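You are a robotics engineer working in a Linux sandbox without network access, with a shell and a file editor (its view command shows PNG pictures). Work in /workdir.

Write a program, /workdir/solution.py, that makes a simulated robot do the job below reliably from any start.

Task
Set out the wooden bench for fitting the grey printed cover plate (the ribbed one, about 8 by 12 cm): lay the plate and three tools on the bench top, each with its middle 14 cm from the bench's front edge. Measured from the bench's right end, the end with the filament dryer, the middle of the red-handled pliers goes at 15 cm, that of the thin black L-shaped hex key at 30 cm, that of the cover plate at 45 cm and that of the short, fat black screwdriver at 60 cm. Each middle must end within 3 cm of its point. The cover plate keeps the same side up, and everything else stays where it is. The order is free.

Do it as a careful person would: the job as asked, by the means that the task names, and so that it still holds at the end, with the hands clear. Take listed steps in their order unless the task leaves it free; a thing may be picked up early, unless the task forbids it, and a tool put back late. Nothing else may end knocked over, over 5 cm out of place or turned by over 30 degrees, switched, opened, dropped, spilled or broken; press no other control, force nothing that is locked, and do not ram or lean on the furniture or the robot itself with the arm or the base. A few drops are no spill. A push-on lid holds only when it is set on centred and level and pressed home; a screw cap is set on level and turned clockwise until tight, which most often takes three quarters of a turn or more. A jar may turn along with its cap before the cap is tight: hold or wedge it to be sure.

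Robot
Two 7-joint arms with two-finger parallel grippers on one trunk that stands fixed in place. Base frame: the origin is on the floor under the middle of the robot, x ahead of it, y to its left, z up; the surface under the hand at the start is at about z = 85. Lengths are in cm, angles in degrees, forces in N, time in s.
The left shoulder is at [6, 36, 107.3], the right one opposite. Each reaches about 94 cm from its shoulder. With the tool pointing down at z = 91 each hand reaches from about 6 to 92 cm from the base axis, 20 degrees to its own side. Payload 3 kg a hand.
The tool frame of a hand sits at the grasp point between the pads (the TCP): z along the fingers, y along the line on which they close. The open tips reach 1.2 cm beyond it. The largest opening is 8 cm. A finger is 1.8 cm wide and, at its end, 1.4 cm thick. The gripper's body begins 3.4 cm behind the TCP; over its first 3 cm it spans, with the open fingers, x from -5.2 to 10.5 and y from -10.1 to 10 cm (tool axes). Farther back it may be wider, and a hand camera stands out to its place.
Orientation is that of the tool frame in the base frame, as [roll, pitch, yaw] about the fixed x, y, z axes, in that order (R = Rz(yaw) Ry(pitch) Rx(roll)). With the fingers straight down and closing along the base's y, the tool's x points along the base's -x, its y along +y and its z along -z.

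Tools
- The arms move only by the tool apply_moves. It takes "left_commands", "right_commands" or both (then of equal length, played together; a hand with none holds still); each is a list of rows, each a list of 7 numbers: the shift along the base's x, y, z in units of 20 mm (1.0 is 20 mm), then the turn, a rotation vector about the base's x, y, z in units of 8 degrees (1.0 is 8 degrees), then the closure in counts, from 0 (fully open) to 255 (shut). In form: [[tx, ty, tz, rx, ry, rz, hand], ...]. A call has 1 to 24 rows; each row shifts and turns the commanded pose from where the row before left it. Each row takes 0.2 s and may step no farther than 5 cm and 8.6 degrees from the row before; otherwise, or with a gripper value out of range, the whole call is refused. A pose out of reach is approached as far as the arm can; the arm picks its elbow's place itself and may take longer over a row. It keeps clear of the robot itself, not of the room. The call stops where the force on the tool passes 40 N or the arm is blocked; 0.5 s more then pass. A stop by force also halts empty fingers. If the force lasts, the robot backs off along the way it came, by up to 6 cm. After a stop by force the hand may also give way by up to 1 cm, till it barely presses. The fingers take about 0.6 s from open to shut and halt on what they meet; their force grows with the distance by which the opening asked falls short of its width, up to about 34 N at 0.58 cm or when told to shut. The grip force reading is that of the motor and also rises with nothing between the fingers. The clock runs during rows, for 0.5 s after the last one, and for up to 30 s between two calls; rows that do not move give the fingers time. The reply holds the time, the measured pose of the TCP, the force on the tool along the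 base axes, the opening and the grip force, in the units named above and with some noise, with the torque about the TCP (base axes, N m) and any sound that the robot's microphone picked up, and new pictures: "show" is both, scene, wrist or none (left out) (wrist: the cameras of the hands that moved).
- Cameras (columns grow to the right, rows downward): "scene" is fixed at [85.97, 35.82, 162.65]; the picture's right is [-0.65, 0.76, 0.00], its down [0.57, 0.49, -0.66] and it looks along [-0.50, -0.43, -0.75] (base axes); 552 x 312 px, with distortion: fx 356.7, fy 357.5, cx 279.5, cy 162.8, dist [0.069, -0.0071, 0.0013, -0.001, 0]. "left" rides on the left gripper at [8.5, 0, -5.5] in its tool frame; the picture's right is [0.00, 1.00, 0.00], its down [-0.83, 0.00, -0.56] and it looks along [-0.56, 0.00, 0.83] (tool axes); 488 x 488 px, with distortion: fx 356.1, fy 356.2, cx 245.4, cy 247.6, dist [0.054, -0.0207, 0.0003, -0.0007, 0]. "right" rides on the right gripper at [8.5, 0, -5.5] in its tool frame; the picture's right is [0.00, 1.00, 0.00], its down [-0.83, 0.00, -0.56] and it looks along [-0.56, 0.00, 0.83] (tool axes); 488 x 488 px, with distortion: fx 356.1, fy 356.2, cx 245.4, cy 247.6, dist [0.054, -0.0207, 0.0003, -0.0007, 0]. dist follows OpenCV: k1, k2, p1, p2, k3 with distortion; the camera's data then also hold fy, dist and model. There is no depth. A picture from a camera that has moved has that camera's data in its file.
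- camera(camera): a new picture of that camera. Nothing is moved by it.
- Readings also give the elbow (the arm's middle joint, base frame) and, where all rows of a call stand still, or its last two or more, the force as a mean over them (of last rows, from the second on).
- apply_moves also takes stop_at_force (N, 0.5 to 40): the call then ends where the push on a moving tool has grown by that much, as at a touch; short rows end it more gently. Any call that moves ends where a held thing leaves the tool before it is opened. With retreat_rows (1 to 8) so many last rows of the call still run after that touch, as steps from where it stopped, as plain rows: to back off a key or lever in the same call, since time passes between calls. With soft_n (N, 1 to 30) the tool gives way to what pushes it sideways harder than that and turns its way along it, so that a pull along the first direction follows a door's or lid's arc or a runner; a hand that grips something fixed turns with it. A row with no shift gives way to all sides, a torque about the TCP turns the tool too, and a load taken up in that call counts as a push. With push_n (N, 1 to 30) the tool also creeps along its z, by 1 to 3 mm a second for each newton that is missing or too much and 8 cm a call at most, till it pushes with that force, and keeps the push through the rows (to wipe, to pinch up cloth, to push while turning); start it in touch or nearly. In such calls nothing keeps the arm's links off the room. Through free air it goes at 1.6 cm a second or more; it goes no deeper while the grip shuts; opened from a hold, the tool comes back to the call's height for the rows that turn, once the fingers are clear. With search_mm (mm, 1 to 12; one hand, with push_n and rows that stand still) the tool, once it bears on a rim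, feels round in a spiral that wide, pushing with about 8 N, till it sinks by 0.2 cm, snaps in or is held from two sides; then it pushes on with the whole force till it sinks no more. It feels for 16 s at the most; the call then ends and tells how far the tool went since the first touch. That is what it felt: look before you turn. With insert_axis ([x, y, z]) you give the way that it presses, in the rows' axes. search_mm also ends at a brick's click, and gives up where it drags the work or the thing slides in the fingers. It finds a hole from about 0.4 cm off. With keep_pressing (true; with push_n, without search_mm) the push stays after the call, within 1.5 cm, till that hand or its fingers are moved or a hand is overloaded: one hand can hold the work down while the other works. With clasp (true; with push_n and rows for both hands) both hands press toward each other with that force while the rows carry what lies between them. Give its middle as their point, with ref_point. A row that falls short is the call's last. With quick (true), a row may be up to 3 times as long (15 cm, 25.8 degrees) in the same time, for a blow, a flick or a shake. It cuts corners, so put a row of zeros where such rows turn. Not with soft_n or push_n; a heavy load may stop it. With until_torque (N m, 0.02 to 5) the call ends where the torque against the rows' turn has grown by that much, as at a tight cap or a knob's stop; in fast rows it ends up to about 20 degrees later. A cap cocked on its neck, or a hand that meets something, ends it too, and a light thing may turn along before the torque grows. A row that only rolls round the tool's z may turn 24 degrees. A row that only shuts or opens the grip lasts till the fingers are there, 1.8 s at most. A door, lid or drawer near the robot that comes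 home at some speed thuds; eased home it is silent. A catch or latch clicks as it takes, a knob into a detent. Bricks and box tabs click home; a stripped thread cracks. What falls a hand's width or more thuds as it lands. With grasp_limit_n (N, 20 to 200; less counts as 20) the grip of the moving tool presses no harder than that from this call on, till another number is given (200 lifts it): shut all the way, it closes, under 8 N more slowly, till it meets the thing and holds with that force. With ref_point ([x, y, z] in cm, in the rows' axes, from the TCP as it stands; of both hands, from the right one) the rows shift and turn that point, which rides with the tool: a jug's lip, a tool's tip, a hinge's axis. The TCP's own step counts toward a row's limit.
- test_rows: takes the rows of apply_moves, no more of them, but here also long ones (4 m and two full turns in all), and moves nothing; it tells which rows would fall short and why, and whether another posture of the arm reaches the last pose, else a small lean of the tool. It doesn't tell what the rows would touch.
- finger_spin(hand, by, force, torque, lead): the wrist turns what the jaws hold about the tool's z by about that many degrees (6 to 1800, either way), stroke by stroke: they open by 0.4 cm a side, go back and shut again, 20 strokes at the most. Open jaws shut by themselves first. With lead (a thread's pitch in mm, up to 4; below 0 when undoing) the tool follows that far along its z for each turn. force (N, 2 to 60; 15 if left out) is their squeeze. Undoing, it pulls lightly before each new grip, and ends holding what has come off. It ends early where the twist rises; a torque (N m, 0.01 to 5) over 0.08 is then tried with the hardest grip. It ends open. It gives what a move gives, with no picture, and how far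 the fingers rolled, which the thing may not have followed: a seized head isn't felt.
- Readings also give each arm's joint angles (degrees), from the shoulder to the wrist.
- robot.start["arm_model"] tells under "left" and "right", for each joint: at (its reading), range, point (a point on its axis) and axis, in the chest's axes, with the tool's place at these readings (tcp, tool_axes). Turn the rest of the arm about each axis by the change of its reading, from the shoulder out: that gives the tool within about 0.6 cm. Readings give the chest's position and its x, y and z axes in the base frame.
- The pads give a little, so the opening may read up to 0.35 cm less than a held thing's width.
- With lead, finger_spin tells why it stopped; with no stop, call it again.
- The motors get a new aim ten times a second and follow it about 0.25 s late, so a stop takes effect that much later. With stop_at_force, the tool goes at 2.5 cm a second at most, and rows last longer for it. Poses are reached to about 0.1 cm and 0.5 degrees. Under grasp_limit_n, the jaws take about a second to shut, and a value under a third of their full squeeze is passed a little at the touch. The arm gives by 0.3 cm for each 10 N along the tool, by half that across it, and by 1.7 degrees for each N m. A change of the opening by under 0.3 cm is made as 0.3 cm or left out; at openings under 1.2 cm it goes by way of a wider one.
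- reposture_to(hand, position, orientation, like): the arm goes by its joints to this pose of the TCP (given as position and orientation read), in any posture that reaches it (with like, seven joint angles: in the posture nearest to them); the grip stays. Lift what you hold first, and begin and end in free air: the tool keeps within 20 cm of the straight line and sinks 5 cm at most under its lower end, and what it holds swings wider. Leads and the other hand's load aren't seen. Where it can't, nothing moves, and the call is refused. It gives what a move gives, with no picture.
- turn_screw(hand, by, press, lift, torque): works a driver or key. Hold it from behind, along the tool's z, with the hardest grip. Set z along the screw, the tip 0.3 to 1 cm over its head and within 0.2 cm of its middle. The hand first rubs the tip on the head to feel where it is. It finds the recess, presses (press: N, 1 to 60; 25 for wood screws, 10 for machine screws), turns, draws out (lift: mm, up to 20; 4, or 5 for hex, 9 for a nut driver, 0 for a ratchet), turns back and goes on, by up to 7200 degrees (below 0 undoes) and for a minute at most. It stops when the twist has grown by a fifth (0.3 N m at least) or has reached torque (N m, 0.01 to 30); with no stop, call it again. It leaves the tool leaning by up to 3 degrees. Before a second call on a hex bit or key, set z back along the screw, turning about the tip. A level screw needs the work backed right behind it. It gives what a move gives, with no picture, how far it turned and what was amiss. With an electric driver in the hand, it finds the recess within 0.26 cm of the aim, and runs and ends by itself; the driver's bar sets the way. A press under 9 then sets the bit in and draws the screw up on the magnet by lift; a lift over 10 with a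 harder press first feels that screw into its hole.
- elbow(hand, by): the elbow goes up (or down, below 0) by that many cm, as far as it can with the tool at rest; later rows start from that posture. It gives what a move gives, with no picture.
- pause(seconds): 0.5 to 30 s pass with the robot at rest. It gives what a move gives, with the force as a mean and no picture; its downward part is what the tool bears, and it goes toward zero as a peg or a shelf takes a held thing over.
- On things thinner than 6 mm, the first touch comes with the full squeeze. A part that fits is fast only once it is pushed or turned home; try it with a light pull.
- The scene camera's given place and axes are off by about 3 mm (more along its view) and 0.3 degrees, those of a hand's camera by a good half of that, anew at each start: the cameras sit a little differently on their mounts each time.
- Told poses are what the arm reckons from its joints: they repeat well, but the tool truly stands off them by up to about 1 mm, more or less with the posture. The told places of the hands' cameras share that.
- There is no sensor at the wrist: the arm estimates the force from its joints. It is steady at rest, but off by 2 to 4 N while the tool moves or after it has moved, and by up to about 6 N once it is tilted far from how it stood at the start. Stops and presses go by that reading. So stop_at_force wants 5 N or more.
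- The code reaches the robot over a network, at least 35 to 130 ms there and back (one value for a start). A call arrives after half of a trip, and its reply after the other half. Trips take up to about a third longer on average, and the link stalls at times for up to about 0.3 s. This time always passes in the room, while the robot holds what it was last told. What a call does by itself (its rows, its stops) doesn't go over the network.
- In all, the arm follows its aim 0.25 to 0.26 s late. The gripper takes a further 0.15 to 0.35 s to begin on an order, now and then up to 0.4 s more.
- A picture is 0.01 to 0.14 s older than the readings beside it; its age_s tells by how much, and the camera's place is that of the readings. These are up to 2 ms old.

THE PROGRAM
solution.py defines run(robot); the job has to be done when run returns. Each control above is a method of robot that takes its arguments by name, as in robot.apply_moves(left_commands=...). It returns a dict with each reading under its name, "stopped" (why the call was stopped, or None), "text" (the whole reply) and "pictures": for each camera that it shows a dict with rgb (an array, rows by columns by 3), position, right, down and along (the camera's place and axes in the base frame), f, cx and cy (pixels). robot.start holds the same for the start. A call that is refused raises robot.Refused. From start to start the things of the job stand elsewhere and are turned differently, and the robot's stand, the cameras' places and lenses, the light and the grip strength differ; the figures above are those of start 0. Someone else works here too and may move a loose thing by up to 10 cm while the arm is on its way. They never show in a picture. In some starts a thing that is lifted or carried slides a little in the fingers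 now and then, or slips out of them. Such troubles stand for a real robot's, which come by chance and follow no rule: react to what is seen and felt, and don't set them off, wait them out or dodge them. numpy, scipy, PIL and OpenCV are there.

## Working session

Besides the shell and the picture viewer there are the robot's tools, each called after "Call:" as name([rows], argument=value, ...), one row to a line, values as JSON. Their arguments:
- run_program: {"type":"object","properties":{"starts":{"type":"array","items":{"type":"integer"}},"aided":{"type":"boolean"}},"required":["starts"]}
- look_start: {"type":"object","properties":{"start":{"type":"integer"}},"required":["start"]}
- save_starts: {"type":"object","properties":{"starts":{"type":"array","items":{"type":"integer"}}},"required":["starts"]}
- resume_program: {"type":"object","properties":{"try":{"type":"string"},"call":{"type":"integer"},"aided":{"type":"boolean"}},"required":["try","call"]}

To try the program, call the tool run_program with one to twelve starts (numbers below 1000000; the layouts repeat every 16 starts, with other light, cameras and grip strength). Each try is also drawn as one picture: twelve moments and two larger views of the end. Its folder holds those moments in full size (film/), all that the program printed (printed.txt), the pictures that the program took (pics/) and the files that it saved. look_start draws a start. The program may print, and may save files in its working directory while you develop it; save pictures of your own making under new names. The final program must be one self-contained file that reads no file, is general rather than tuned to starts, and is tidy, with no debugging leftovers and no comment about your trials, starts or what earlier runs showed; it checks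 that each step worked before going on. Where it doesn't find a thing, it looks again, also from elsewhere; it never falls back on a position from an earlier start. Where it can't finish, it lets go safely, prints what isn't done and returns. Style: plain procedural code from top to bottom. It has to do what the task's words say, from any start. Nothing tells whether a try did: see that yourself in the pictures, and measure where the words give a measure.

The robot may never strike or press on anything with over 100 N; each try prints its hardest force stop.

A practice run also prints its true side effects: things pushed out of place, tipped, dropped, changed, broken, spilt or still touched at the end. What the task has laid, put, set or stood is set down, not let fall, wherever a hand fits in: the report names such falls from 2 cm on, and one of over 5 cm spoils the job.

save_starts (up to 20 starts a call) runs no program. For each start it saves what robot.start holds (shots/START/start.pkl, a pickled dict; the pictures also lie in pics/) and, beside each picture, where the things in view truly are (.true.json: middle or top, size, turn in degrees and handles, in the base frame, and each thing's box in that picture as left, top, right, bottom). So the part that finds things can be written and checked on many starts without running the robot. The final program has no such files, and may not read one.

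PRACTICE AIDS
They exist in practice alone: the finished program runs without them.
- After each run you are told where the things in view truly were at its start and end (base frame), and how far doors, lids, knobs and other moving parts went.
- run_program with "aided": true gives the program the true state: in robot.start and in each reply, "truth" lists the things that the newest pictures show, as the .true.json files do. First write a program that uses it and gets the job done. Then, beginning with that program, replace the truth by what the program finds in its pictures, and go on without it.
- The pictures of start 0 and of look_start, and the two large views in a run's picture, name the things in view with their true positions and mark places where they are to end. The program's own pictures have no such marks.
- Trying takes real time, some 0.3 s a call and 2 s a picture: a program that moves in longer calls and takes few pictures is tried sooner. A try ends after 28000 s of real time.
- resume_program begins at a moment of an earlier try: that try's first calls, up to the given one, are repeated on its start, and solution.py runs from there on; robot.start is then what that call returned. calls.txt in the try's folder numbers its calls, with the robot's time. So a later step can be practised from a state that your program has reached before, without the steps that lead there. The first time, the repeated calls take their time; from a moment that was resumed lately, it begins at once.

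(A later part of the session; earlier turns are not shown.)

Call:
run_program(starts=[4,6,9,10,11,14,15,19], aided=true)

```text
start 4: the program ran to its end; ended at 313 s after 199 calls; force stops 0; side effects: none; picture: runs/028_start4/film.png
truly, at the start (base frame, cm): pliers middle [61.5, -21.7, 85.8], turned -82.0 degrees; finishing bench top top [58.0, 46.0, 85.0], turned -90.0 degrees; grey printed cover plate middle [61.7, -6.1, 86.0], turned 0.0 degrees; stubby screwdriver middle [55.4, 20.7, 86.6], turned -90.0 degrees; hex key middle [50.8, 35.8, 85.2], turned 0.0 degrees; brass insert of the green block middle [61.5, 25.0, 86.6], slid to 0.0 (shut 0.0, open 0.6); green printed block middle [61.5, 25.0, 85.7], turned -90.0 degrees; brass insert of the white block middle [62.0, 33.0, 86.6], slid to 0.0 (shut 0.0, open 0.6); white printed block middle [62.0, 33.0, 85.7], turned -90.0 degrees; brass insert of the grey block middle [62.5, 17.0, 86.6], slid to 0.0 (shut 0.0, open 0.6); grey printed block middle [62.5, 17.0, 85.7], turned -90.0 degrees; dryer dial middle [69.4, -20.0, 88.7], turned to -35.0 degrees (shut -35.0, open 35.0); support scrap middle [59.5, 47.3, 86.0], turned -97.0 degrees; yellow scrap tray middle [62.5, 46.5, 87.0], turned 0.0 degrees; support scrap middle [62.5, 46.5, 86.0], turned -88.0 degrees; green filament offcut middle [70.0, 39.0, 85.1], turned -30.0 degrees
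truly, at the end (base frame, cm): pliers middle [43.5, -28.2, 85.8], turned -150.0 degrees; finishing bench top top [58.0, 46.0, 85.0], turned -90.0 degrees; grey printed cover plate middle [43.8, 1.4, 86.0], turned 0.0 degrees; stubby screwdriver middle [44.3, 16.5, 86.6], turned -94.0 degrees; hex key middle [44.1, -13.7, 85.2], turned 1.0 degrees; heater lead middle [81.9, 19.5, 106.5]; brass insert of the green block middle [61.5, 25.0, 86.6], slid to 0.0 (shut 0.0, open 0.6); insert press handle middle [82.2, 27.4, 104.9], slid to -0.0 (shut 0.0, open 6.0); green printed block middle [61.5, 25.0, 85.7], turned -90.0 degrees; brass insert of the grey block middle [62.5, 17.0, 86.6], slid to 0.0 (shut 0.0, open 0.6); brass insert of the white block middle [62.0, 33.0, 86.6], slid to 0.0 (shut 0.0, open 0.6); dryer dial middle [69.6, -20.0, 88.7], turned to -35.0 degrees (shut -35.0, open 35.0); grey printed block middle [62.5, 17.0, 85.7], turned -90.0 degrees; white printed block middle [62.0, 33.0, 85.7], turned -90.0 degrees; orange desiccant cartridge middle [62.0, -36.0, 86.5], turned -30.0 degrees; dryer start key middle [69.6, -35.0, 88.8], slid to -0.0 (shut 0.0, open 0.3)
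truly, parts that move: brass insert of the green block slides from 0 (shut) to 6 (open) mm: 0 at the start, 0 to 0 on the way, 0 at the end; brass insert of the white block slides from 0 (shut) to 6 (open) mm: 0 at the start, 0 to 0 on the way, 0 at the end; brass insert of the grey block slides from 0 (shut) to 6 (open) mm: 0 at the start, 0 to 0 on the way, 0 at the end; dryer dial turns from -35 (shut) to 35 (open) degrees: -35 at the start, -35 to -35 on the way, -35 at the end; dryer start key slides from 0 (shut) to 3 (open) mm: -0 at the start, -0 to -0 on the way, -0 at the end; insert press handle slides from 0 (shut) to 60 (open) mm: -0 at the start, -0 to -0 on the way, -0 at the end; dryer lid turns from 0 (shut) to 100 (open) degrees: -0 at the start, -0 to -0 on the way, -0 at the end; insert press switch turns from -35 (shut) to 35 (open) degrees: -35 at the start, -35 to -35 on the way, -35 at the end
Attempt 2 at the pliers: slipped out of the fingers.
Attempt 3 at the pliers: slipped out of the fingers.
No longer in the same place: hex key.
Attempt 1 at the hex key: the approach was broken off.
Attempt 2 at the hex key: slipped out of the fingers.
Done: pliers, last seen 0.4 cm from the goal.
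Done: hex key, last seen 0.1 cm from the goal.
Done: screwdriver, last seen 0.3 cm from the goal.
Done: cover plate, last seen 0.4 cm from the goal.

start 6: the program ran to its end; ended at 215 s after 124 calls; force stops 0; side effects: none; picture: runs/028_start6/film.png
truly, at the start (base frame, cm): pliers middle [75.9, -19.0, 85.8], turned -82.0 degrees; grey printed cover plate middle [81.2, -4.0, 86.0], turned 0.0 degrees; stubby screwdriver middle [67.2, 24.5, 86.6], turned -90.0 degrees; hex key middle [54.4, 35.1, 85.2], turned 0.0 degrees; brass insert of the green block middle [76.5, 25.0, 86.6], slid to 0.0 (shut 0.0, open 0.6); dryer dial middle [84.4, -20.0, 88.7], turned to -35.0 degrees (shut -35.0, open 35.0); green printed block middle [76.5, 25.0, 85.7], turned -90.0 degrees; orange desiccant cartridge middle [77.0, -36.0, 86.5], turned -30.0 degrees; brass insert of the white block middle [77.0, 33.0, 86.6], slid to 0.0 (shut 0.0, open 0.6); white printed block middle [77.0, 33.0, 85.7], turned -90.0 degrees; brass insert of the grey block middle [77.5, 17.0, 86.6], slid to 0.0 (shut 0.0, open 0.6); grey printed block middle [77.5, 17.0, 85.7], turned -90.0 degrees; dryer start key middle [84.6, -35.0, 88.8], slid to -0.0 (shut 0.0, open 0.3); yellow scrap tray middle [77.5, 46.5, 87.0], turned 0.0 degrees; sanding block middle [79.0, 6.0, 86.5], turned -5.0 degrees; dryer lid middle [100.6, -27.1, 98.2], turned to -0.0 degrees (shut 0.0, open 100.0)
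truly, at the end (base frame, cm): pliers middle [58.3, -28.3, 85.8], turned -144.0 degrees; finishing bench top top [73.0, 46.0, 85.0], turned -90.0 degrees; grey printed cover plate middle [58.5, 1.3, 86.0], turned 0.0 degrees; stubby screwdriver middle [58.9, 15.9, 86.6], turned -87.0 degrees; hex key middle [59.3, -13.8, 85.2], turned 0.0 degrees; brass insert of the green block middle [76.5, 25.0, 86.6], slid to 0.0 (shut 0.0, open 0.6); heater lead middle [96.9, 19.5, 106.5]; green printed block middle [76.5, 25.0, 85.7], turned -90.0 degrees; insert press handle middle [97.2, 27.4, 104.9], slid to -0.0 (shut 0.0, open 6.0); brass insert of the grey block middle [77.5, 17.0, 86.6], slid to 0.0 (shut 0.0, open 0.6); brass insert of the white block middle [77.0, 33.0, 86.6], slid to 0.0 (shut 0.0, open 0.6); dryer dial middle [84.4, -20.0, 88.7], turned to -35.0 degrees (shut -35.0, open 35.0); grey printed block middle [77.5, 17.0, 85.7], turned -90.0 degrees; white printed block middle [77.0, 33.0, 85.7], turned -90.0 degrees; orange desiccant cartridge middle [77.0, -36.0, 86.5], turned -30.0 degrees; dryer start key middle [84.6, -35.0, 88.8], slid to -0.0 (shut 0.0, open 0.3)
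truly, parts that move: brass insert of the green block slides from 0 (shut) to 6 (open) mm: 0 at the start, 0 to 0 on the way, 0 at the end; dryer dial turns from -35 (shut) to 35 (open) degrees: -35 at the start, -35 to -35 on the way, -35 at the end; brass insert of the white block slides from 0 (shut) to 6 (open) mm: 0 at the start, 0 to 0 on the way, 0 at the end; brass insert of the grey block slides from 0 (shut) to 6 (open) mm: 0 at the start, 0 to 0 on the way, 0 at the end; dryer start key slides from 0 (shut) to 3 (open) mm: -0 at the start, -0 to -0 on the way, -0 at the end; dryer lid turns from 0 (shut) to 100 (open) degrees: -0 at the start, -0 to -0 on the way, -0 at the end; insert press handle slides from 0 (shut) to 60 (open) mm: -0 at the start, -0 to -0 on the way, -0 at the end; insert press switch turns from -35 (shut) to 35 (open) degrees: -35 at the start, -35 to -35 on the way, -35 at the end
Done: pliers, last seen 0.5 cm from the goal.
Done: hex key, last seen 0.4 cm from the goal.
Done: screwdriver, last seen 0.6 cm from the goal.
Done: cover plate, last seen 0.4 cm from the goal.

start 9: the program ran to its end; ended at 240 s after 142 calls; force stops 0; side effects: none; picture: runs/028_start9/film.png
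truly, at the start (base frame, cm): pliers middle [75.9, -23.6, 85.8], turned -82.0 degrees; grey printed cover plate middle [81.0, -8.8, 86.0], turned 0.0 degrees; stubby screwdriver middle [68.6, 0.7, 86.6], turned -90.0 degrees; hex key middle [54.6, 18.7, 85.2], turned 0.0 degrees; orange desiccant cartridge middle [77.0, -41.0, 86.5], turned -30.0 degrees; brass insert of the grey block middle [77.5, 12.0, 86.6], slid to 0.0 (shut 0.0, open 0.6); brass insert of the green block middle [76.5, 20.0, 86.6], slid to 0.0 (shut 0.0, open 0.6); dryer start key middle [84.6, -40.0, 88.8], slid to -0.0 (shut 0.0, open 0.3); grey printed block middle [77.5, 12.0, 85.7], turned -90.0 degrees; green printed block middle [76.5, 20.0, 85.7], turned -90.0 degrees; dryer dial middle [84.4, -25.0, 88.7], turned to -35.0 degrees (shut -35.0, open 35.0); sanding block middle [79.0, 1.0, 86.5], turned -5.0 degrees; brass insert of the white block middle [77.0, 28.0, 86.6], slid to 0.0 (shut 0.0, open 0.6); white printed block middle [77.0, 28.0, 85.7], turned -90.0 degrees; heater lead middle [96.9, 14.5, 106.5]; insert press switch middle [90.2, 11.8, 87.3], turned to -35.0 degrees (shut -35.0, open 35.0)
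truly, at the end (base frame, cm): pliers middle [57.9, -33.9, 85.8], turned -133.0 degrees; finishing bench top top [73.0, 41.0, 85.0], turned -90.0 degrees; grey printed cover plate middle [58.9, -4.1, 86.0], turned 0.0 degrees; stubby screwdriver middle [58.9, 11.0, 86.6], turned -90.0 degrees; hex key middle [59.0, -19.1, 85.2], turned 0.0 degrees; brass insert of the green block middle [76.5, 20.0, 86.6], slid to 0.0 (shut 0.0, open 0.6); heater lead middle [96.9, 14.5, 106.5]; green printed block middle [76.5, 20.0, 85.7], turned -90.0 degrees; insert press handle middle [97.2, 22.4, 104.9], slid to -0.0 (shut 0.0, open 6.0); brass insert of the grey block middle [77.5, 12.0, 86.6], slid to 0.0 (shut 0.0, open 0.6); brass insert of the white block middle [77.0, 28.0, 86.6], slid to 0.0 (shut 0.0, open 0.6); dryer dial middle [84.4, -25.0, 88.7], turned to -35.0 degrees (shut -35.0, open 35.0); grey printed block middle [77.5, 12.0, 85.7], turned -90.0 degrees; white printed block middle [77.0, 28.0, 85.7], turned -90.0 degrees; orange desiccant cartridge middle [77.0, -41.0, 86.5], turned -30.0 degrees; dryer start key middle [84.6, -40.0, 88.8], slid to -0.0 (shut 0.0, open 0.3)
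truly, parts that move: brass insert of the grey block slides from 0 (shut) to 6 (open) mm: 0 at the start, 0 to 0 on the way, 0 at the end; brass insert of the green block slides from 0 (shut) to 6 (open) mm: 0 at the start, 0 to 0 on the way, 0 at the end; dryer start key slides from 0 (shut) to 3 (open) mm: -0 at the start, -0 to -0 on the way, -0 at the end; dryer dial turns from -35 (shut) to 35 (open) degrees: -35 at the start, -35 to -35 on the way, -35 at the end; brass insert of the white block slides from 0 (shut) to 6 (open) mm: 0 at the start, 0 to 0 on the way, 0 at the end; insert press switch turns from -35 (shut) to 35 (open) degrees: -35 at the start, -35 to -35 on the way, -35 at the end; insert press handle slides from 0 (shut) to 60 (open) mm: -0 at the start, -0 to -0 on the way, -0 at the end; dryer lid turns from 0 (shut) to 100 (open) degrees: -0 at the start, -0 to -0 on the way, -0 at the end
Done: pliers, last seen 0.8 cm from the goal.
Done: hex key, last seen 0.0 cm from the goal.
Done: screwdriver, last seen 0.3 cm from the goal.
Done: cover plate, last seen 0.3 cm from the goal.

start 10: the program ran to its end; ended at 229 s after 145 calls; force stops 0; side effects: none; picture: runs/028_start10/film.png
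truly, at the start (base frame, cm): pliers middle [78.1, -15.0, 85.8], turned -82.0 degrees; finishing bench top top [73.0, 51.0, 85.0], turned -90.0 degrees; grey printed cover plate middle [81.9, -0.9, 86.0], turned 0.0 degrees; stubby screwdriver middle [68.9, 25.2, 86.6], turned -90.0 degrees; hex key middle [53.5, 32.6, 85.2], turned 0.0 degrees; brass insert of the green block middle [76.5, 30.0, 86.6], slid to 0.0 (shut 0.0, open 0.6); brass insert of the grey block middle [77.5, 22.0, 86.6], slid to 0.0 (shut 0.0, open 0.6); green printed block middle [76.5, 30.0, 85.7], turned -90.0 degrees; grey printed block middle [77.5, 22.0, 85.7], turned -90.0 degrees; orange desiccant cartridge middle [77.0, -31.0, 86.5], turned -30.0 degrees; brass insert of the white block middle [77.0, 38.0, 86.6], slid to 0.0 (shut 0.0, open 0.6); white printed block middle [77.0, 38.0, 85.7], turned -90.0 degrees; sanding block middle [79.0, 11.0, 86.5], turned -5.0 degrees; dryer start key middle [84.6, -30.0, 88.8], slid to -0.0 (shut 0.0, open 0.3); dryer dial middle [84.4, -15.0, 88.7], turned to -35.0 degrees (shut -35.0, open 35.0); heater lead middle [96.9, 24.5, 106.5]
truly, at the end (base frame, cm): pliers middle [58.1, -23.8, 85.8], turned -89.0 degrees; finishing bench top top [73.0, 51.0, 85.0], turned -90.0 degrees; grey printed cover plate middle [59.0, 6.0, 86.0], turned 0.0 degrees; stubby screwdriver middle [59.0, 21.1, 86.6], turned -90.0 degrees; hex key middle [58.8, -8.8, 85.2], turned 3.0 degrees; brass insert of the green block middle [76.5, 30.0, 86.6], slid to 0.0 (shut 0.0, open 0.6); heater lead middle [96.9, 24.5, 106.5]; green printed block middle [76.5, 30.0, 85.7], turned -90.0 degrees; insert press handle middle [97.2, 32.4, 104.9], slid to -0.0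 (shut 0.0, open 6.0); brass insert of the grey block middle [77.5, 22.0, 86.6], slid to 0.0 (shut 0.0, open 0.6); brass insert of the white block middle [77.0, 38.0, 86.6], slid to 0.0 (shut 0.0, open 0.6); grey printed block middle [77.5, 22.0, 85.7], turned -90.0 degrees; dryer dial middle [84.4, -15.0, 88.7], turned to -35.0 degrees (shut -35.0, open 35.0); white printed block middle [77.0, 38.0, 85.7], turned -90.0 degrees; orange desiccant cartridge middle [77.0, -31.0, 86.5], turned -30.0 degrees; dryer start key middle [84.6, -30.0, 88.8], slid to -0.0 (shut 0.0, open 0.3)
truly, parts that move: brass insert of the green block slides from 0 (shut) to 6 (open) mm: 0 at the start, 0 to 0 on the way, 0 at the end; brass insert of the grey block slides from 0 (shut) to 6 (open) mm: 0 at the start, 0 to 0 on the way, 0 at the end; brass insert of the white block slides from 0 (shut) to 6 (open) mm: 0 at the start, 0 to 0 on the way, 0 at the end; dryer start key slides from 0 (shut) to 3 (open) mm: -0 at the start, -0 to -0 on the way, -0 at the end; dryer dial turns from -35 (shut) to 35 (open) degrees: -35 at the start, -35 to -35 on the way, -35 at the end; insert press handle slides from 0 (shut) to 60 (open) mm: -0 at the start, -0 to -0 on the way, -0 at the end; insert press switch turns from -35 (shut) to 35 (open) degrees: -35 at the start, -35 to -35 on the way, -35 at the end; dryer lid turns from 0 (shut) to 100 (open) degrees: -0 at the start, -0 to -0 on the way, -0 at the end
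Attempt 1 at the hex key: slipped out of the fingers.
Done: pliers, last seen 0.1 cm from the goal.
Done: hex key, last seen 0.2 cm from the goal.
Done: screwdriver, last seen 0.3 cm from the goal.
Done: cover plate, last seen 0.1 cm from the goal.

start 11: the program ran to its end; ended at 360 s after 216 calls; force stops 0; side effects: none; picture: runs/028_start11/film.png
truly, at the start (base frame, cm): pliers middle [81.6, -21.6, 85.8], turned -82.0 degrees; finishing bench top top [78.0, 46.0, 85.0], turned -90.0 degrees; grey printed cover plate middle [77.4, -5.1, 86.0], turned 0.0 degrees; stubby screwdriver middle [74.9, 13.6, 86.6], turned -90.0 degrees; hex key middle [64.6, 25.5, 85.2], turned 0.0 degrees; orange desiccant cartridge middle [82.0, -36.0, 86.5], turned -30.0 degrees; brass insert of the green block middle [81.5, 25.0, 86.6], slid to 0.0 (shut 0.0, open 0.6); green printed block middle [81.5, 25.0, 85.7], turned -90.0 degrees; brass insert of the white block middle [82.0, 33.0, 86.6], slid to 0.0 (shut 0.0, open 0.6); white printed block middle [82.0, 33.0, 85.7], turned -90.0 degrees; brass insert of the grey block middle [82.5, 17.0, 86.6], slid to 0.0 (shut 0.0, open 0.6); grey printed block middle [82.5, 17.0, 85.7], turned -90.0 degrees
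truly, at the end (base frame, cm): pliers middle [63.3, -28.4, 85.8], turned -156.0 degrees; finishing bench top top [78.0, 46.0, 85.0], turned -90.0 degrees; grey printed cover plate middle [63.7, 0.8, 86.0], turned 0.0 degrees; stubby screwdriver middle [64.1, 15.8, 86.6], turned -88.0 degrees; hex key middle [63.9, -14.1, 85.2], turned 14.0 degrees; brass insert of the green block middle [81.5, 25.0, 86.6], slid to 0.0 (shut 0.0, open 0.6); heater lead middle [101.9, 19.5, 106.5]; green printed block middle [81.5, 25.0, 85.7], turned -90.0 degrees; insert press handle middle [102.2, 27.5, 104.9], slid to -0.0 (shut 0.0, open 6.0); brass insert of the grey block middle [82.5, 17.0, 86.6], slid to 0.0 (shut 0.0, open 0.6); brass insert of the white block middle [82.0, 33.0, 86.6], slid to 0.0 (shut 0.0, open 0.6); grey printed block middle [82.5, 17.0, 85.7], turned -90.0 degrees; dryer dial middle [89.4, -20.0, 88.7], turned to -35.0 degrees (shut -35.0, open 35.0); white printed block middle [82.0, 33.0, 85.7], turned -90.0 degrees; orange desiccant cartridge middle [82.0, -36.0, 86.5], turned -30.0 degrees; dryer start key middle [89.6, -35.0, 88.8], slid to -0.0 (shut 0.0, open 0.3)
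truly, parts that move: brass insert of the green block slides from 0 (shut) to 6 (open) mm: 0 at the start, 0 to 0 on the way, 0 at the end; brass insert of the white block slides from 0 (shut) to 6 (open) mm: 0 at the start, 0 to 0 on the way, 0 at the end; brass insert of the grey block slides from 0 (shut) to 6 (open) mm: 0 at the start, 0 to 0 on the way, 0 at the end; dryer dial turns from -35 (shut) to 35 (open) degrees: -35 at the start, -35 to -35 on the way, -35 at the end; dryer start key slides from 0 (shut) to 3 (open) mm: -0 at the start, -0 to -0 on the way, -0 at the end; dryer lid turns from 0 (shut) to 100 (open) degrees: -0 at the start, -0 to -0 on the way, -0 at the end; insert press handle slides from 0 (shut) to 60 (open) mm: -0 at the start, -0 to -0 on the way, -0 at the end; insert press switch turns from -35 (shut) to 35 (open) degrees: -35 at the start, -35 to -35 on the way, -35 at the end
Attempt 4 at the pliers: slipped out of the fingers.
Attempt 1 at the hex key: slipped out of the fingers.
No longer in the same place: hex key.
Attempt 2 at the hex key: the approach was broken off.
Done: pliers, last seen 0.5 cm from the goal.
Done: hex key, last seen 0.1 cm from the goal.
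Done: screwdriver, last seen 0.3 cm from the goal.
Done: cover plate, last seen 0.5 cm from the goal.

start 14: the program ran to its end; ended at 203 s after 129 calls; force stops 0; side effects: none; picture: runs/028_start14/film.png
truly, at the start (base frame, cm): pliers middle [78.6, -24.2, 85.8], turned -82.0 degrees; finishing bench top top [78.0, 41.0, 85.0], turned -90.0 degrees; grey printed cover plate middle [86.9, -9.4, 86.0], turned 0.0 degrees; stubby screwdriver middle [70.1, 14.7, 86.6], turned -90.0 degrees; hex key middle [63.8, 33.2, 85.2], turned 0.0 degrees; brass insert of the green block middle [81.5, 20.0, 86.6], slid to 0.0 (shut 0.0, open 0.6); green printed block middle [81.5, 20.0, 85.7], turned -90.0 degrees; brass insert of the white block middle [82.0, 28.0, 86.6], slid to 0.0 (shut 0.0, open 0.6); white printed block middle [82.0, 28.0, 85.7], turned -90.0 degrees; brass insert of the grey block middle [82.5, 12.0, 86.6], slid to 0.0 (shut 0.0, open 0.6); grey printed block middle [82.5, 12.0, 85.7], turned -90.0 degrees; support scrap middle [79.5, 42.3, 86.0], turned -97.0 degrees; yellow scrap tray middle [82.5, 41.5, 87.0], turned 0.0 degrees; support scrap middle [82.5, 41.5, 86.0], turned -88.0 degrees; sanding block middle [84.0, 1.0, 86.5], turned -5.0 degrees; support scrap middle [85.5, 40.7, 86.0], turned -79.0 degrees
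truly, at the end (base frame, cm): pliers middle [63.5, -34.6, 85.8], turned -26.0 degrees; finishing bench top top [78.0, 41.0, 85.0], turned -90.0 degrees; grey printed cover plate middle [63.5, -3.9, 86.0], turned 0.0 degrees; stubby screwdriver middle [64.1, 10.8, 86.6], turned -89.0 degrees; hex key middle [63.7, -19.0, 85.2], turned 0.0 degrees; brass insert of the green block middle [81.5, 20.0, 86.6], slid to 0.0 (shut 0.0, open 0.6); heater lead middle [101.9, 14.5, 106.5]; green printed block middle [81.5, 20.0, 85.7], turned -90.0 degrees; insert press handle middle [102.2, 22.4, 104.9], slid to -0.0 (shut 0.0, open 6.0); brass insert of the grey block middle [82.5, 12.0, 86.6], slid to 0.0 (shut 0.0, open 0.6); brass insert of the white block middle [82.0, 28.0, 86.6], slid to 0.0 (shut 0.0, open 0.6); dryer dial middle [89.4, -25.0, 88.7], turned to -35.0 degrees (shut -35.0, open 35.0); grey printed block middle [82.5, 12.0, 85.7], turned -90.0 degrees; white printed block middle [82.0, 28.0, 85.7], turned -90.0 degrees; orange desiccant cartridge middle [82.0, -41.0, 86.5], turned -30.0 degrees; dryer start key middle [89.6, -40.0, 88.8], slid to -0.0 (shut 0.0, open 0.3)
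truly, parts that move: brass insert of the green block slides from 0 (shut) to 6 (open) mm: 0 at the start, 0 to 0 on the way, 0 at the end; brass insert of the white block slides from 0 (shut) to 6 (open) mm: 0 at the start, 0 to 0 on the way, 0 at the end; brass insert of the grey block slides from 0 (shut) to 6 (open) mm: 0 at the start, 0 to 0 on the way, 0 at the end; dryer dial turns from -35 (shut) to 35 (open) degrees: -35 at the start, -35 to -35 on the way, -35 at the end; dryer start key slides from 0 (shut) to 3 (open) mm: -0 at the start, -0 to -0 on the way, -0 at the end; dryer lid turns from 0 (shut) to 100 (open) degrees: -0 at the start, -0 to -0 on the way, -0 at the end; insert press handle slides from 0 (shut) to 60 (open) mm: -0 at the start, -0 to -0 on the way, -0 at the end; insert press switch turns from -35 (shut) to 35 (open) degrees: -35 at the start, -35 to -35 on the way, -35 at the end
Done: pliers, last seen 0.1 cm from the goal.
Done: hex key, last seen 0.2 cm from the goal.
Done: screwdriver, last seen 0.3 cm from the goal.
Done: cover plate, last seen 0.4 cm from the goal.

start 15: the program ran to its end; ended at 172 s after 104 calls; force stops 0; side effects: none; picture: runs/028_start15/film.png
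truly, at the start (base frame, cm): pliers middle [72.6, -25.5, 85.8], turned -82.0 degrees; finishing bench top top [73.0, 41.0, 85.0], turned -90.0 degrees; grey printed cover plate middle [80.4, -9.9, 86.0], turned 0.0 degrees; stubby screwdriver middle [65.8, 8.0, 86.6], turned -90.0 degrees; hex key middle [52.5, 25.9, 85.2], turned 0.0 degrees; brass insert of the grey block middle [77.5, 12.0, 86.6], slid to 0.0 (shut 0.0, open 0.6); brass insert of the green block middle [76.5, 20.0, 86.6], slid to 0.0 (shut 0.0, open 0.6); grey printed block middle [77.5, 12.0, 85.7], turned -90.0 degrees; green printed block middle [76.5, 20.0, 85.7], turned -90.0 degrees; sanding block middle [79.0, 1.0, 86.5], turned -5.0 degrees; brass insert of the white block middle [77.0, 28.0, 86.6], slid to 0.0 (shut 0.0, open 0.6); orange desiccant cartridge middle [77.0, -41.0, 86.5], turned -30.0 degrees; white printed block middle [77.0, 28.0, 85.7], turned -90.0 degrees; dryer dial middle [84.4, -25.0, 88.7], turned to -35.0 degrees (shut -35.0, open 35.0); dryer start key middle [84.6, -40.0, 88.8], slid to -0.0 (shut 0.0, open 0.3); insert press switch middle [90.2, 11.8, 87.3], turned to -35.0 degrees (shut -35.0, open 35.0)
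truly, at the end (base frame, cm): pliers middle [58.5, -35.1, 85.8], turned -23.0 degrees; finishing bench top top [73.0, 41.0, 85.0], turned -90.0 degrees; grey printed cover plate middle [58.8, -4.4, 86.0], turned 0.0 degrees; stubby screwdriver middle [58.6, 10.7, 86.6], turned -91.0 degrees; hex key middle [58.6, -19.5, 85.2], turned 0.0 degrees; brass insert of the green block middle [76.5, 20.0, 86.6], slid to 0.0 (shut 0.0, open 0.6); heater lead middle [96.9, 14.5, 106.5]; green printed block middle [76.5, 20.0, 85.7], turned -90.0 degrees; brass insert of the grey block middle [77.5, 12.0, 86.6], slid to 0.0 (shut 0.0, open 0.6); insert press handle middle [97.2, 22.5, 104.9], slid to -0.0 (shut 0.0, open 6.0); brass insert of the white block middle [77.0, 28.0, 86.6], slid to 0.0 (shut 0.0, open 0.6); grey printed block middle [77.5, 12.0, 85.7], turned -90.0 degrees; dryer dial middle [84.4, -25.0, 88.7], turned to -35.0 degrees (shut -35.0, open 35.0); white printed block middle [77.0, 28.0, 85.7], turned -90.0 degrees; orange desiccant cartridge middle [77.0, -41.0, 86.5], turned -30.0 degrees; dryer start key middle [84.6, -40.0, 88.8], slid to -0.0 (shut 0.0, open 0.3)
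truly, parts that move: brass insert of the grey block slides from 0 (shut) to 6 (open) mm: 0 at the start, 0 to 0 on the way, 0 at the end; brass insert of the green block slides from 0 (shut) to 6 (open) mm: 0 at the start, 0 to 0 on the way, 0 at the end; brass insert of the white block slides from 0 (shut) to 6 (open) mm: 0 at the start, 0 to 0 on the way, 0 at the end; dryer dial turns from -35 (shut) to 35 (open) degrees: -35 at the start, -35 to -35 on the way, -35 at the end; dryer start key slides from 0 (shut) to 3 (open) mm: -0 at the start, -0 to -0 on the way, -0 at the end; insert press switch turns from -35 (shut) to 35 (open) degrees: -35 at the start, -35 to -35 on the way, -35 at the end; dryer lid turns from 0 (shut) to 100 (open) degrees: -0 at the start, -0 to -0 on the way, -0 at the end; insert press handle slides from 0 (shut) to 60 (open) mm: -0 at the start, -0 to -0 on the way, -0 at the end
Done: pliers, last seen 0.4 cm from the goal.
Done: hex key, last seen 0.2 cm from the goal.
Done: screwdriver, last seen 0.3 cm from the goal.
Done: cover plate, last seen 0.0 cm from the goal.

start 19: the program ran to its end; ended at 302 s after 188 calls; force stops 0; side effects: none; picture: runs/028_start19/film.png
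truly, at the start (base frame, cm): pliers middle [83.9, -25.6, 85.8], turned -82.0 degrees; finishing bench top top [78.0, 41.0, 85.0], turned -90.0 degrees; grey printed cover plate middle [85.8, -9.1, 86.0], turned 0.0 degrees; stubby screwdriver middle [75.1, 17.9, 86.6], turned -90.0 degrees; hex key middle [72.2, 32.9, 85.2], turned 0.0 degrees; brass insert of the green block middle [81.5, 20.0, 86.6], slid to 0.0 (shut 0.0, open 0.6); green printed block middle [81.5, 20.0, 85.7], turned -90.0 degrees; brass insert of the white block middle [82.0, 28.0, 86.6], slid to 0.0 (shut 0.0, open 0.6); brass insert of the grey block middle [82.5, 12.0, 86.6], slid to 0.0 (shut 0.0, open 0.6); white printed block middle [82.0, 28.0, 85.7], turned -90.0 degrees; grey printed block middle [82.5, 12.0, 85.7], turned -90.0 degrees; orange desiccant cartridge middle [82.0, -41.0, 86.5], turned -30.0 degrees; sanding block middle [84.0, 1.0, 86.5], turned -5.0 degrees; support scrap middle [79.5, 42.3, 86.0], turned -97.0 degrees; yellow scrap tray middle [82.5, 41.5, 87.0], turned 0.0 degrees; support scrap middle [82.5, 41.5, 86.0], turned -88.0 degrees
truly, at the end (base frame, cm): pliers middle [63.0, -33.5, 85.8], turned -134.0 degrees; finishing bench top top [78.0, 41.0, 85.0], turned -90.0 degrees; grey printed cover plate middle [63.7, -3.9, 86.0], turned 0.0 degrees; stubby screwdriver middle [63.9, 11.5, 86.6], turned -86.0 degrees; hex key middle [64.0, -18.9, 85.2], turned 0.0 degrees; brass insert of the green block middle [81.5, 20.0, 86.6], slid to 0.0 (shut 0.0, open 0.6); heater lead middle [101.9, 14.5, 106.5]; green printed block middle [81.5, 20.0, 85.7], turned -90.0 degrees; insert press handle middle [102.2, 22.5, 104.9], slid to -0.0 (shut 0.0, open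 6.0); brass insert of the grey block middle [82.5, 12.0, 86.6], slid to 0.0 (shut 0.0, open 0.6); brass insert of the white block middle [82.0, 28.0, 86.6], slid to 0.0 (shut 0.0, open 0.6); dryer dial middle [89.4, -25.0, 88.7], turned to -35.0 degrees (shut -35.0, open 35.0); grey printed block middle [82.5, 12.0, 85.7], turned -90.0 degrees; white printed block middle [82.0, 28.0, 85.7], turned -90.0 degrees; orange desiccant cartridge middle [82.0, -41.0, 86.5], turned -30.0 degrees; dryer start key middle [89.6, -40.0, 88.8], slid to -0.0 (shut 0.0, open 0.3)
truly, parts that move: brass insert of the green block slides from 0 (shut) to 6 (open) mm: 0 at the start, 0 to 0 on the way, 0 at the end; brass insert of the white block slides from 0 (shut) to 6 (open) mm: 0 at the start, 0 to 0 on the way, 0 at the end; brass insert of the grey block slides from 0 (shut) to 6 (open) mm: 0 at the start, 0 to 0 on the way, 0 at the end; dryer dial turns from -35 (shut) to 35 (open) degrees: -35 at the start, -35 to -35 on the way, -35 at the end; dryer start key slides from 0 (shut) to 3 (open) mm: -0 at the start, -0 to -0 on the way, -0 at the end; dryer lid turns from 0 (shut) to 100 (open) degrees: -0 at the start, -0 to -0 on the way, -0 at the end; insert press handle slides from 0 (shut) to 60 (open) mm: -0 at the start, -0 to -0 on the way, -0 at the end; insert press switch turns from -35 (shut) to 35 (open) degrees: -35 at the start, -35 to -35 on the way, -35 at the end
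Done: pliers, last seen 0.7 cm from the goal.
Done: hex key, last seen 0.1 cm from the goal.
Done: screwdriver, last seen 0.4 cm from the goal.
Done: cover plate, last seen 0.4 cm from the goal.
```

```bash
cd /workdir; for d in runs/028*; do echo "#### $d"; sed -n '/prelude/,$p' $d/log.txt | grep -E 'prelude|h2. pliers|best_hook|best_press.*pliers|best_grip.*pliers|work_on.*pliers' | grep -v 'None $' | cut -c1-120 | head -24; done
```

```text
#### runs/028_start10
######## prelude ['head'] done at t17.7
  [match] #6 h26 pliers [29.0, 23.43, 283.14, 25.92] fit 0.97 shown 1.00
  [best_hook] right wide hook spot [0.91, 4.06, 1.8] yaw 68 lean 20 open 7.7 clear 5.50 room 3.5
  [work_on] ==== right pliers: None
  [match] #11 h26 pliers [25.77, 23.15, 271.68, 0.34] fit 0.99 shown 1.00
  [best_grip] right pliers handles at 0.6 spot [0.6, 0.0, 1.4] yaw -180 lean 0 open 7.2 clear 10.15 room 2.8
  [work_on] ==== right pliers: None
#### runs/028_start11
######## prelude ['both'] done at t18.1
  [match] #6 h26 pliers [36.22, 22.31, 261.25, -0.33] fit 0.92 shown 1.00
  [best_press] right pliers press at 15, 0 spot [4.6, 0.0, 2.51] yaw -261 lean 15 open 0.3
  [work_on] ==== right pliers: None
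  [match] #11 h26 pliers [35.76, 22.03, 256.07, -0.19] fit 0.93 shown 1.00
  [best_press] right pliers press at 22, 0 spot [4.6, 0.0, 2.6] yaw -256 lean 22 open 0.3
  [work_on] ==== right pliers: None
  [match] #16 h26 pliers [33.7, 21.27, 239.81, -0.01] fit 0.93 shown 1.00
  [best_hook] right square hook spot [-0.26, 5.1, 1.8] yaw -240 lean 28 open 3.3 clear 1.55 room 0.7
  [work_on] ==== right pliers: None
  [match] #21 h26 pliers [26.93, 24.3, 205.02, -0.11] fit 0.97 shown 1.00
  [best_grip] right pliers handles at 0.6 spot [0.6, 0.0, 1.4] yaw -180 lean 0 open 7.2 clear 6.00 room 5.8
  [work_on] ==== right pliers: slipped out of the fingers
  [match] #26 h26 pliers [26.79, 24.42, 203.98, 0.11] fit 0.97 shown 1.00
  [best_grip] right pliers handles at -2.5 spot [-2.5, 0.0, 1.4] yaw -180 lean 0 open 7.6 clear 4.30 room 3.5
  [work_on] ==== right pliers: None
#### runs/028_start14
######## prelude ['head'] done at t17.6
  [match] #6 h26 pliers [32.01, 23.22, 334.93, 0.02] fit 0.94 shown 1.00
  [best_grip] right pliers handles at 0.6 spot [0.6, 0.0, 1.4] yaw -360 lean 0 open 7.2 clear 5.75 room 0.5
  [work_on] ==== right pliers: None
#### runs/028_start15
######## prelude ['head'] done at t18.6
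  [match] #6 h26 pliers [31.78, 22.85, 337.72, 0.51] fit 0.96 shown 1.00
  [best_grip] right pliers handles at 0.6 spot [0.6, 0.0, 1.4] yaw -360 lean 0 open 7.2 clear 5.99 room 1.2
  [work_on] ==== right pliers: None
#### runs/028_start19
######## prelude ['handle'] done at t17.1
  [match] #6 h26 pliers [35.34, 23.2, 252.76, 0.09] fit 0.96 shown 1.00
  [best_press] right pliers press at 15, 0 spot [4.6, 0.0, 2.51] yaw -253 lean 15 open 0.3
  [work_on] ==== right pliers: None
  [match] #11 h26 pliers [34.15, 22.51, 241.58, -0.08] fit 0.95 shown 1.00
  [best_press] right pliers press at 22, 0 spot [4.6, 0.0, 2.6] yaw -242 lean 22 open 0.3
  [work_on] ==== right pliers: None
  [match] #16 h26 pliers [32.37, 21.43, 226.8, -0.15] fit 0.92 shown 1.00
  [best_grip] right pliers head spot [5.4, 0.0, 1.4] yaw -180 lean 0 open 4.6 clear 3.30 room 2.0
  [work_on] ==== right pliers: None
#### runs/028_start4
######## prelude ['handle'] done at t18.0
  [match] #6 h26 pliers [33.67, 21.2, 238.7, 0.07] fit 0.94 shown 1.00
  [best_hook] right square hook spot [-0.36, 5.12, 1.8] yaw -239 lean 28 open 3.2 clear 1.75 room 0.4
  [work_on] ==== right pliers: None
  [match] #11 h26 pliers [26.79, 23.92, 209.18, -0.1] fit 0.97 shown 1.00
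  [best_grip] right pliers handles at 0.6 spot [0.6, 0.0, 1.4] yaw -180 lean 0 open 7.2 clear 5.55 room 5.2
  [work_on] ==== right pliers: slipped out of the fingers
  [match] #16 h26 pliers [23.8, 21.56, 208.87, 0.03] fit 0.98 shown 1.00
  [best_grip] right pliers handles at 0.6 spot [0.6, 0.0, 1.4] yaw -180 lean 0 open 7.2 clear 5.49 room 8.2
  [work_on] ==== right pliers: slipped out of the fingers
  [match] #21 h26 pliers [20.93, 19.81, 211.05, -0.07] fit 0.98 shown 1.00
  [best_grip] right pliers handles at 0.6 spot [0.6, 0.0, 1.4] yaw -180 lean 0 open 7.2 clear 5.60 room 10.8
  [work_on] ==== right pliers: None
#### runs/028_start6
######## prelude ['handle'] done at t18.8
  [match] #6 h26 pliers [33.2, 25.07, 234.48, -0.32] fit 0.97 shown 1.00
  [best_press] right pliers press at 15, 0 spot [4.6, 0.0, 2.51] yaw -234 lean 15 open 0.3
  [work_on] ==== right pliers: None
  [match] #11 h26 pliers [31.78, 24.05, 216.55, 0.01] fit 0.95 shown 1.00
  [best_grip] right pliers handles at 0.6 spot [0.6, 0.0, 1.4] yaw -180 lean 0 open 7.2 clear 6.25 room 0.5
  [work_on] ==== right pliers: None
#### runs/028_start9
######## prelude ['both'] done at t16.6
  [match] #6 h26 pliers [35.31, 25.95, 263.93, 0.14] fit 0.98 shown 1.00
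  [best_press] right pliers press at 15, 0 spot [4.6, 0.0, 2.51] yaw -264 lean 15 open 0.3
  [work_on] ==== right pliers: None
  [match] #11 h26 pliers [34.49, 24.87, 235.25, 0.06] fit 0.95 shown 1.00
  [best_press] right pliers press at 22, 0 spot [4.6, 0.0, 2.6] yaw -235 lean 22 open 0.3
  [work_on] ==== right pliers: None
  [match] #16 h26 pliers [33.03, 24.34, 228.16, 0.29] fit 0.95 shown 1.00
  [best_grip] right pliers head spot [5.4, 0.0, 1.4] yaw -180 lean 0 open 4.6 clear 5.74 room 1.5
  [work_on] ==== right pliers: None
```

```bash
cd /workdir; python - <<'E'
import re
for l in open('runs/028_start4/log.txt').read().split('\n')[:46]:
    if 'truth' in l:
        m=re.search(r"dryer dial', 'centre': (\[[^\]]*\])",l); print('    dial',m and m[1])
    elif 'h45' not in l: print(l[:150])
E
```

```text
    dial None
    dial None
    dial None
  [find_bench] {'origin': array([ 30.255, -43.565,  85.   ]), 'yaw': np.float64(-1.7763568394002505e-13)} back 39.75
    dial [69.4, -20.0, 88.7]
  [match] #3 h28 pliers [32.22, 22.05, 279.12, -0.1] fit 0.97 shown 1.00
  [shift] t8.9 right by [2.97, -0.04, -7.88] -> [26.47, 28.09, 3.85] gap 0.3 F [-4.0, 0.9, 1.4] 
  [shift] t10.7 right by [0.04, -0.04, -2.0] -> [26.63, 27.97, 1.9] gap 0.3 F [-1.7, 0.9, 1.8] 
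  [shift] t14.1 right by [7.3, -0.23, 0.0] -> [32.25, 27.8, 1.94] gap 0.3 F [-2.6, 1.1, 2.7] stopped in row 11 (right hand): the force on the tool cha
  [shift] t14.8 right by [-1, 0, 0] -> [31.33, 27.81, 1.88] gap 0.3 F [-1.0, 0.3, 1.6] 
######## prelude ['handle'] done at t18.0
    dial None
    dial [69.6, -20.0, 88.7]
  [survey] t24.1 n2 {'pliers': [33.33, 21.22, 238.73, 0.08], 'cover plate': [31.48, 37.45, 0.19, 0.0], 'hex key': [20.62, 79.68, 0.14, 0.0], 'screwdri
    dial [69.6, -20.0, 88.7]
  [match] #6 h26 pliers [33.67, 21.2, 238.7, 0.07] fit 0.94 shown 1.00
  [best_grip] right pliers None 
  [best_hook] right square hook spot [-0.36, 5.12, 1.8] yaw -239 lean 28 open 3.2 clear 1.75 room 0.4
    dial [69.6, -20.0, 88.7]
  [match] #7 h11 pliers [33.74, 21.16, 238.71, -0.03] fit 0.91 shown 0.90
    dial [69.6, -20.0, 88.7]
  [match] #8 h7 pliers [33.79, 21.2, 238.73, 0.0] fit 0.83 shown 0.76
  [shift] t37.4 right by [0.88, -0.04, -1.96] -> [38.28, 18.79, 3.83] gap 3.29 F [-1.9, 0.2, 2.9] 
  [shift] t39.1 right by [0.02, 0.02, -2.03] -> [38.31, 18.82, 1.77] gap 3.29 F [-0.2, 1.8, 1.3] 
  [best_route] [[-9.99, 0.0]] overlap 0.00
  [shift] t43.7 right by [-9.99, 0.0, 0.0] -> [28.36, 18.78, 1.84] gap 3.26 F [-0.3, 0.8, 3.3] 
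  [shift] t44.5 right by [0.5, 0.0, 0.0] -> [28.8, 18.83, 1.79] gap 3.29 F [-2.2, 2.5, 0.9] 
  [work_on] ==== right pliers: None
    dial [69.6, -20.0, 88.7]
    dial [69.6, -20.0, 88.7]
  [survey] t55.1 n2 {'pliers': [26.64, 23.99, 208.89, -0.09], 'cover plate': [31.53, 37.56, 1.09, 0.0], 'hex key': [20.86, 79.71, 0.55, 0.0], 'screwdr
    dial [69.6, -20.0, 88.7]
  [match] #11 h26 pliers [26.79, 23.92, 209.18, -0.1] fit 0.97 shown 1.00
  [best_grip] right pliers handles at 0.6 spot [0.6, 0.0, 1.4] yaw -180 lean 0 open 7.2 clear 5.55 room 5.2
  [best_route] [[-12.79, -8.92]] overlap 0.00
    dial [69.6, -20.0, 88.7]
  [match] #12 h15 pliers [26.81, 24.01, 208.53, -0.24] fit 0.97 shown 1.00
    dial [69.6, -20.0, 88.7]
  [match] #13 h11 pliers [26.85, 24.03, 208.32, 0.01] fit 0.97 shown 1.00
  [shift] t69.5 right by [0.02, 0.11, -1.9] -> [26.25, 23.81, 3.4] gap 7.18 F [-0.9, 0.4, 0.2] 
  [shift] t71.3 right by [0.07, -0.06, -2.0] -> [26.31, 23.76, 1.43] gap 7.18 F [0.1, 0.9, 0.1] 
  [shift] t73.0 right by [0, 0, 0] -> [26.33, 23.75, 1.48] gap 4.85 F [0.5, 1.4, 0.3] 
  [best_route] [[-12.85, -9.03]] overlap 0.00
  [shift] t74.0 right by [0.0, 0.0, 1.5] -> [26.29, 23.71, 2.91] gap 4.85 F [-0.6, 0.4, -2.0] 
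```

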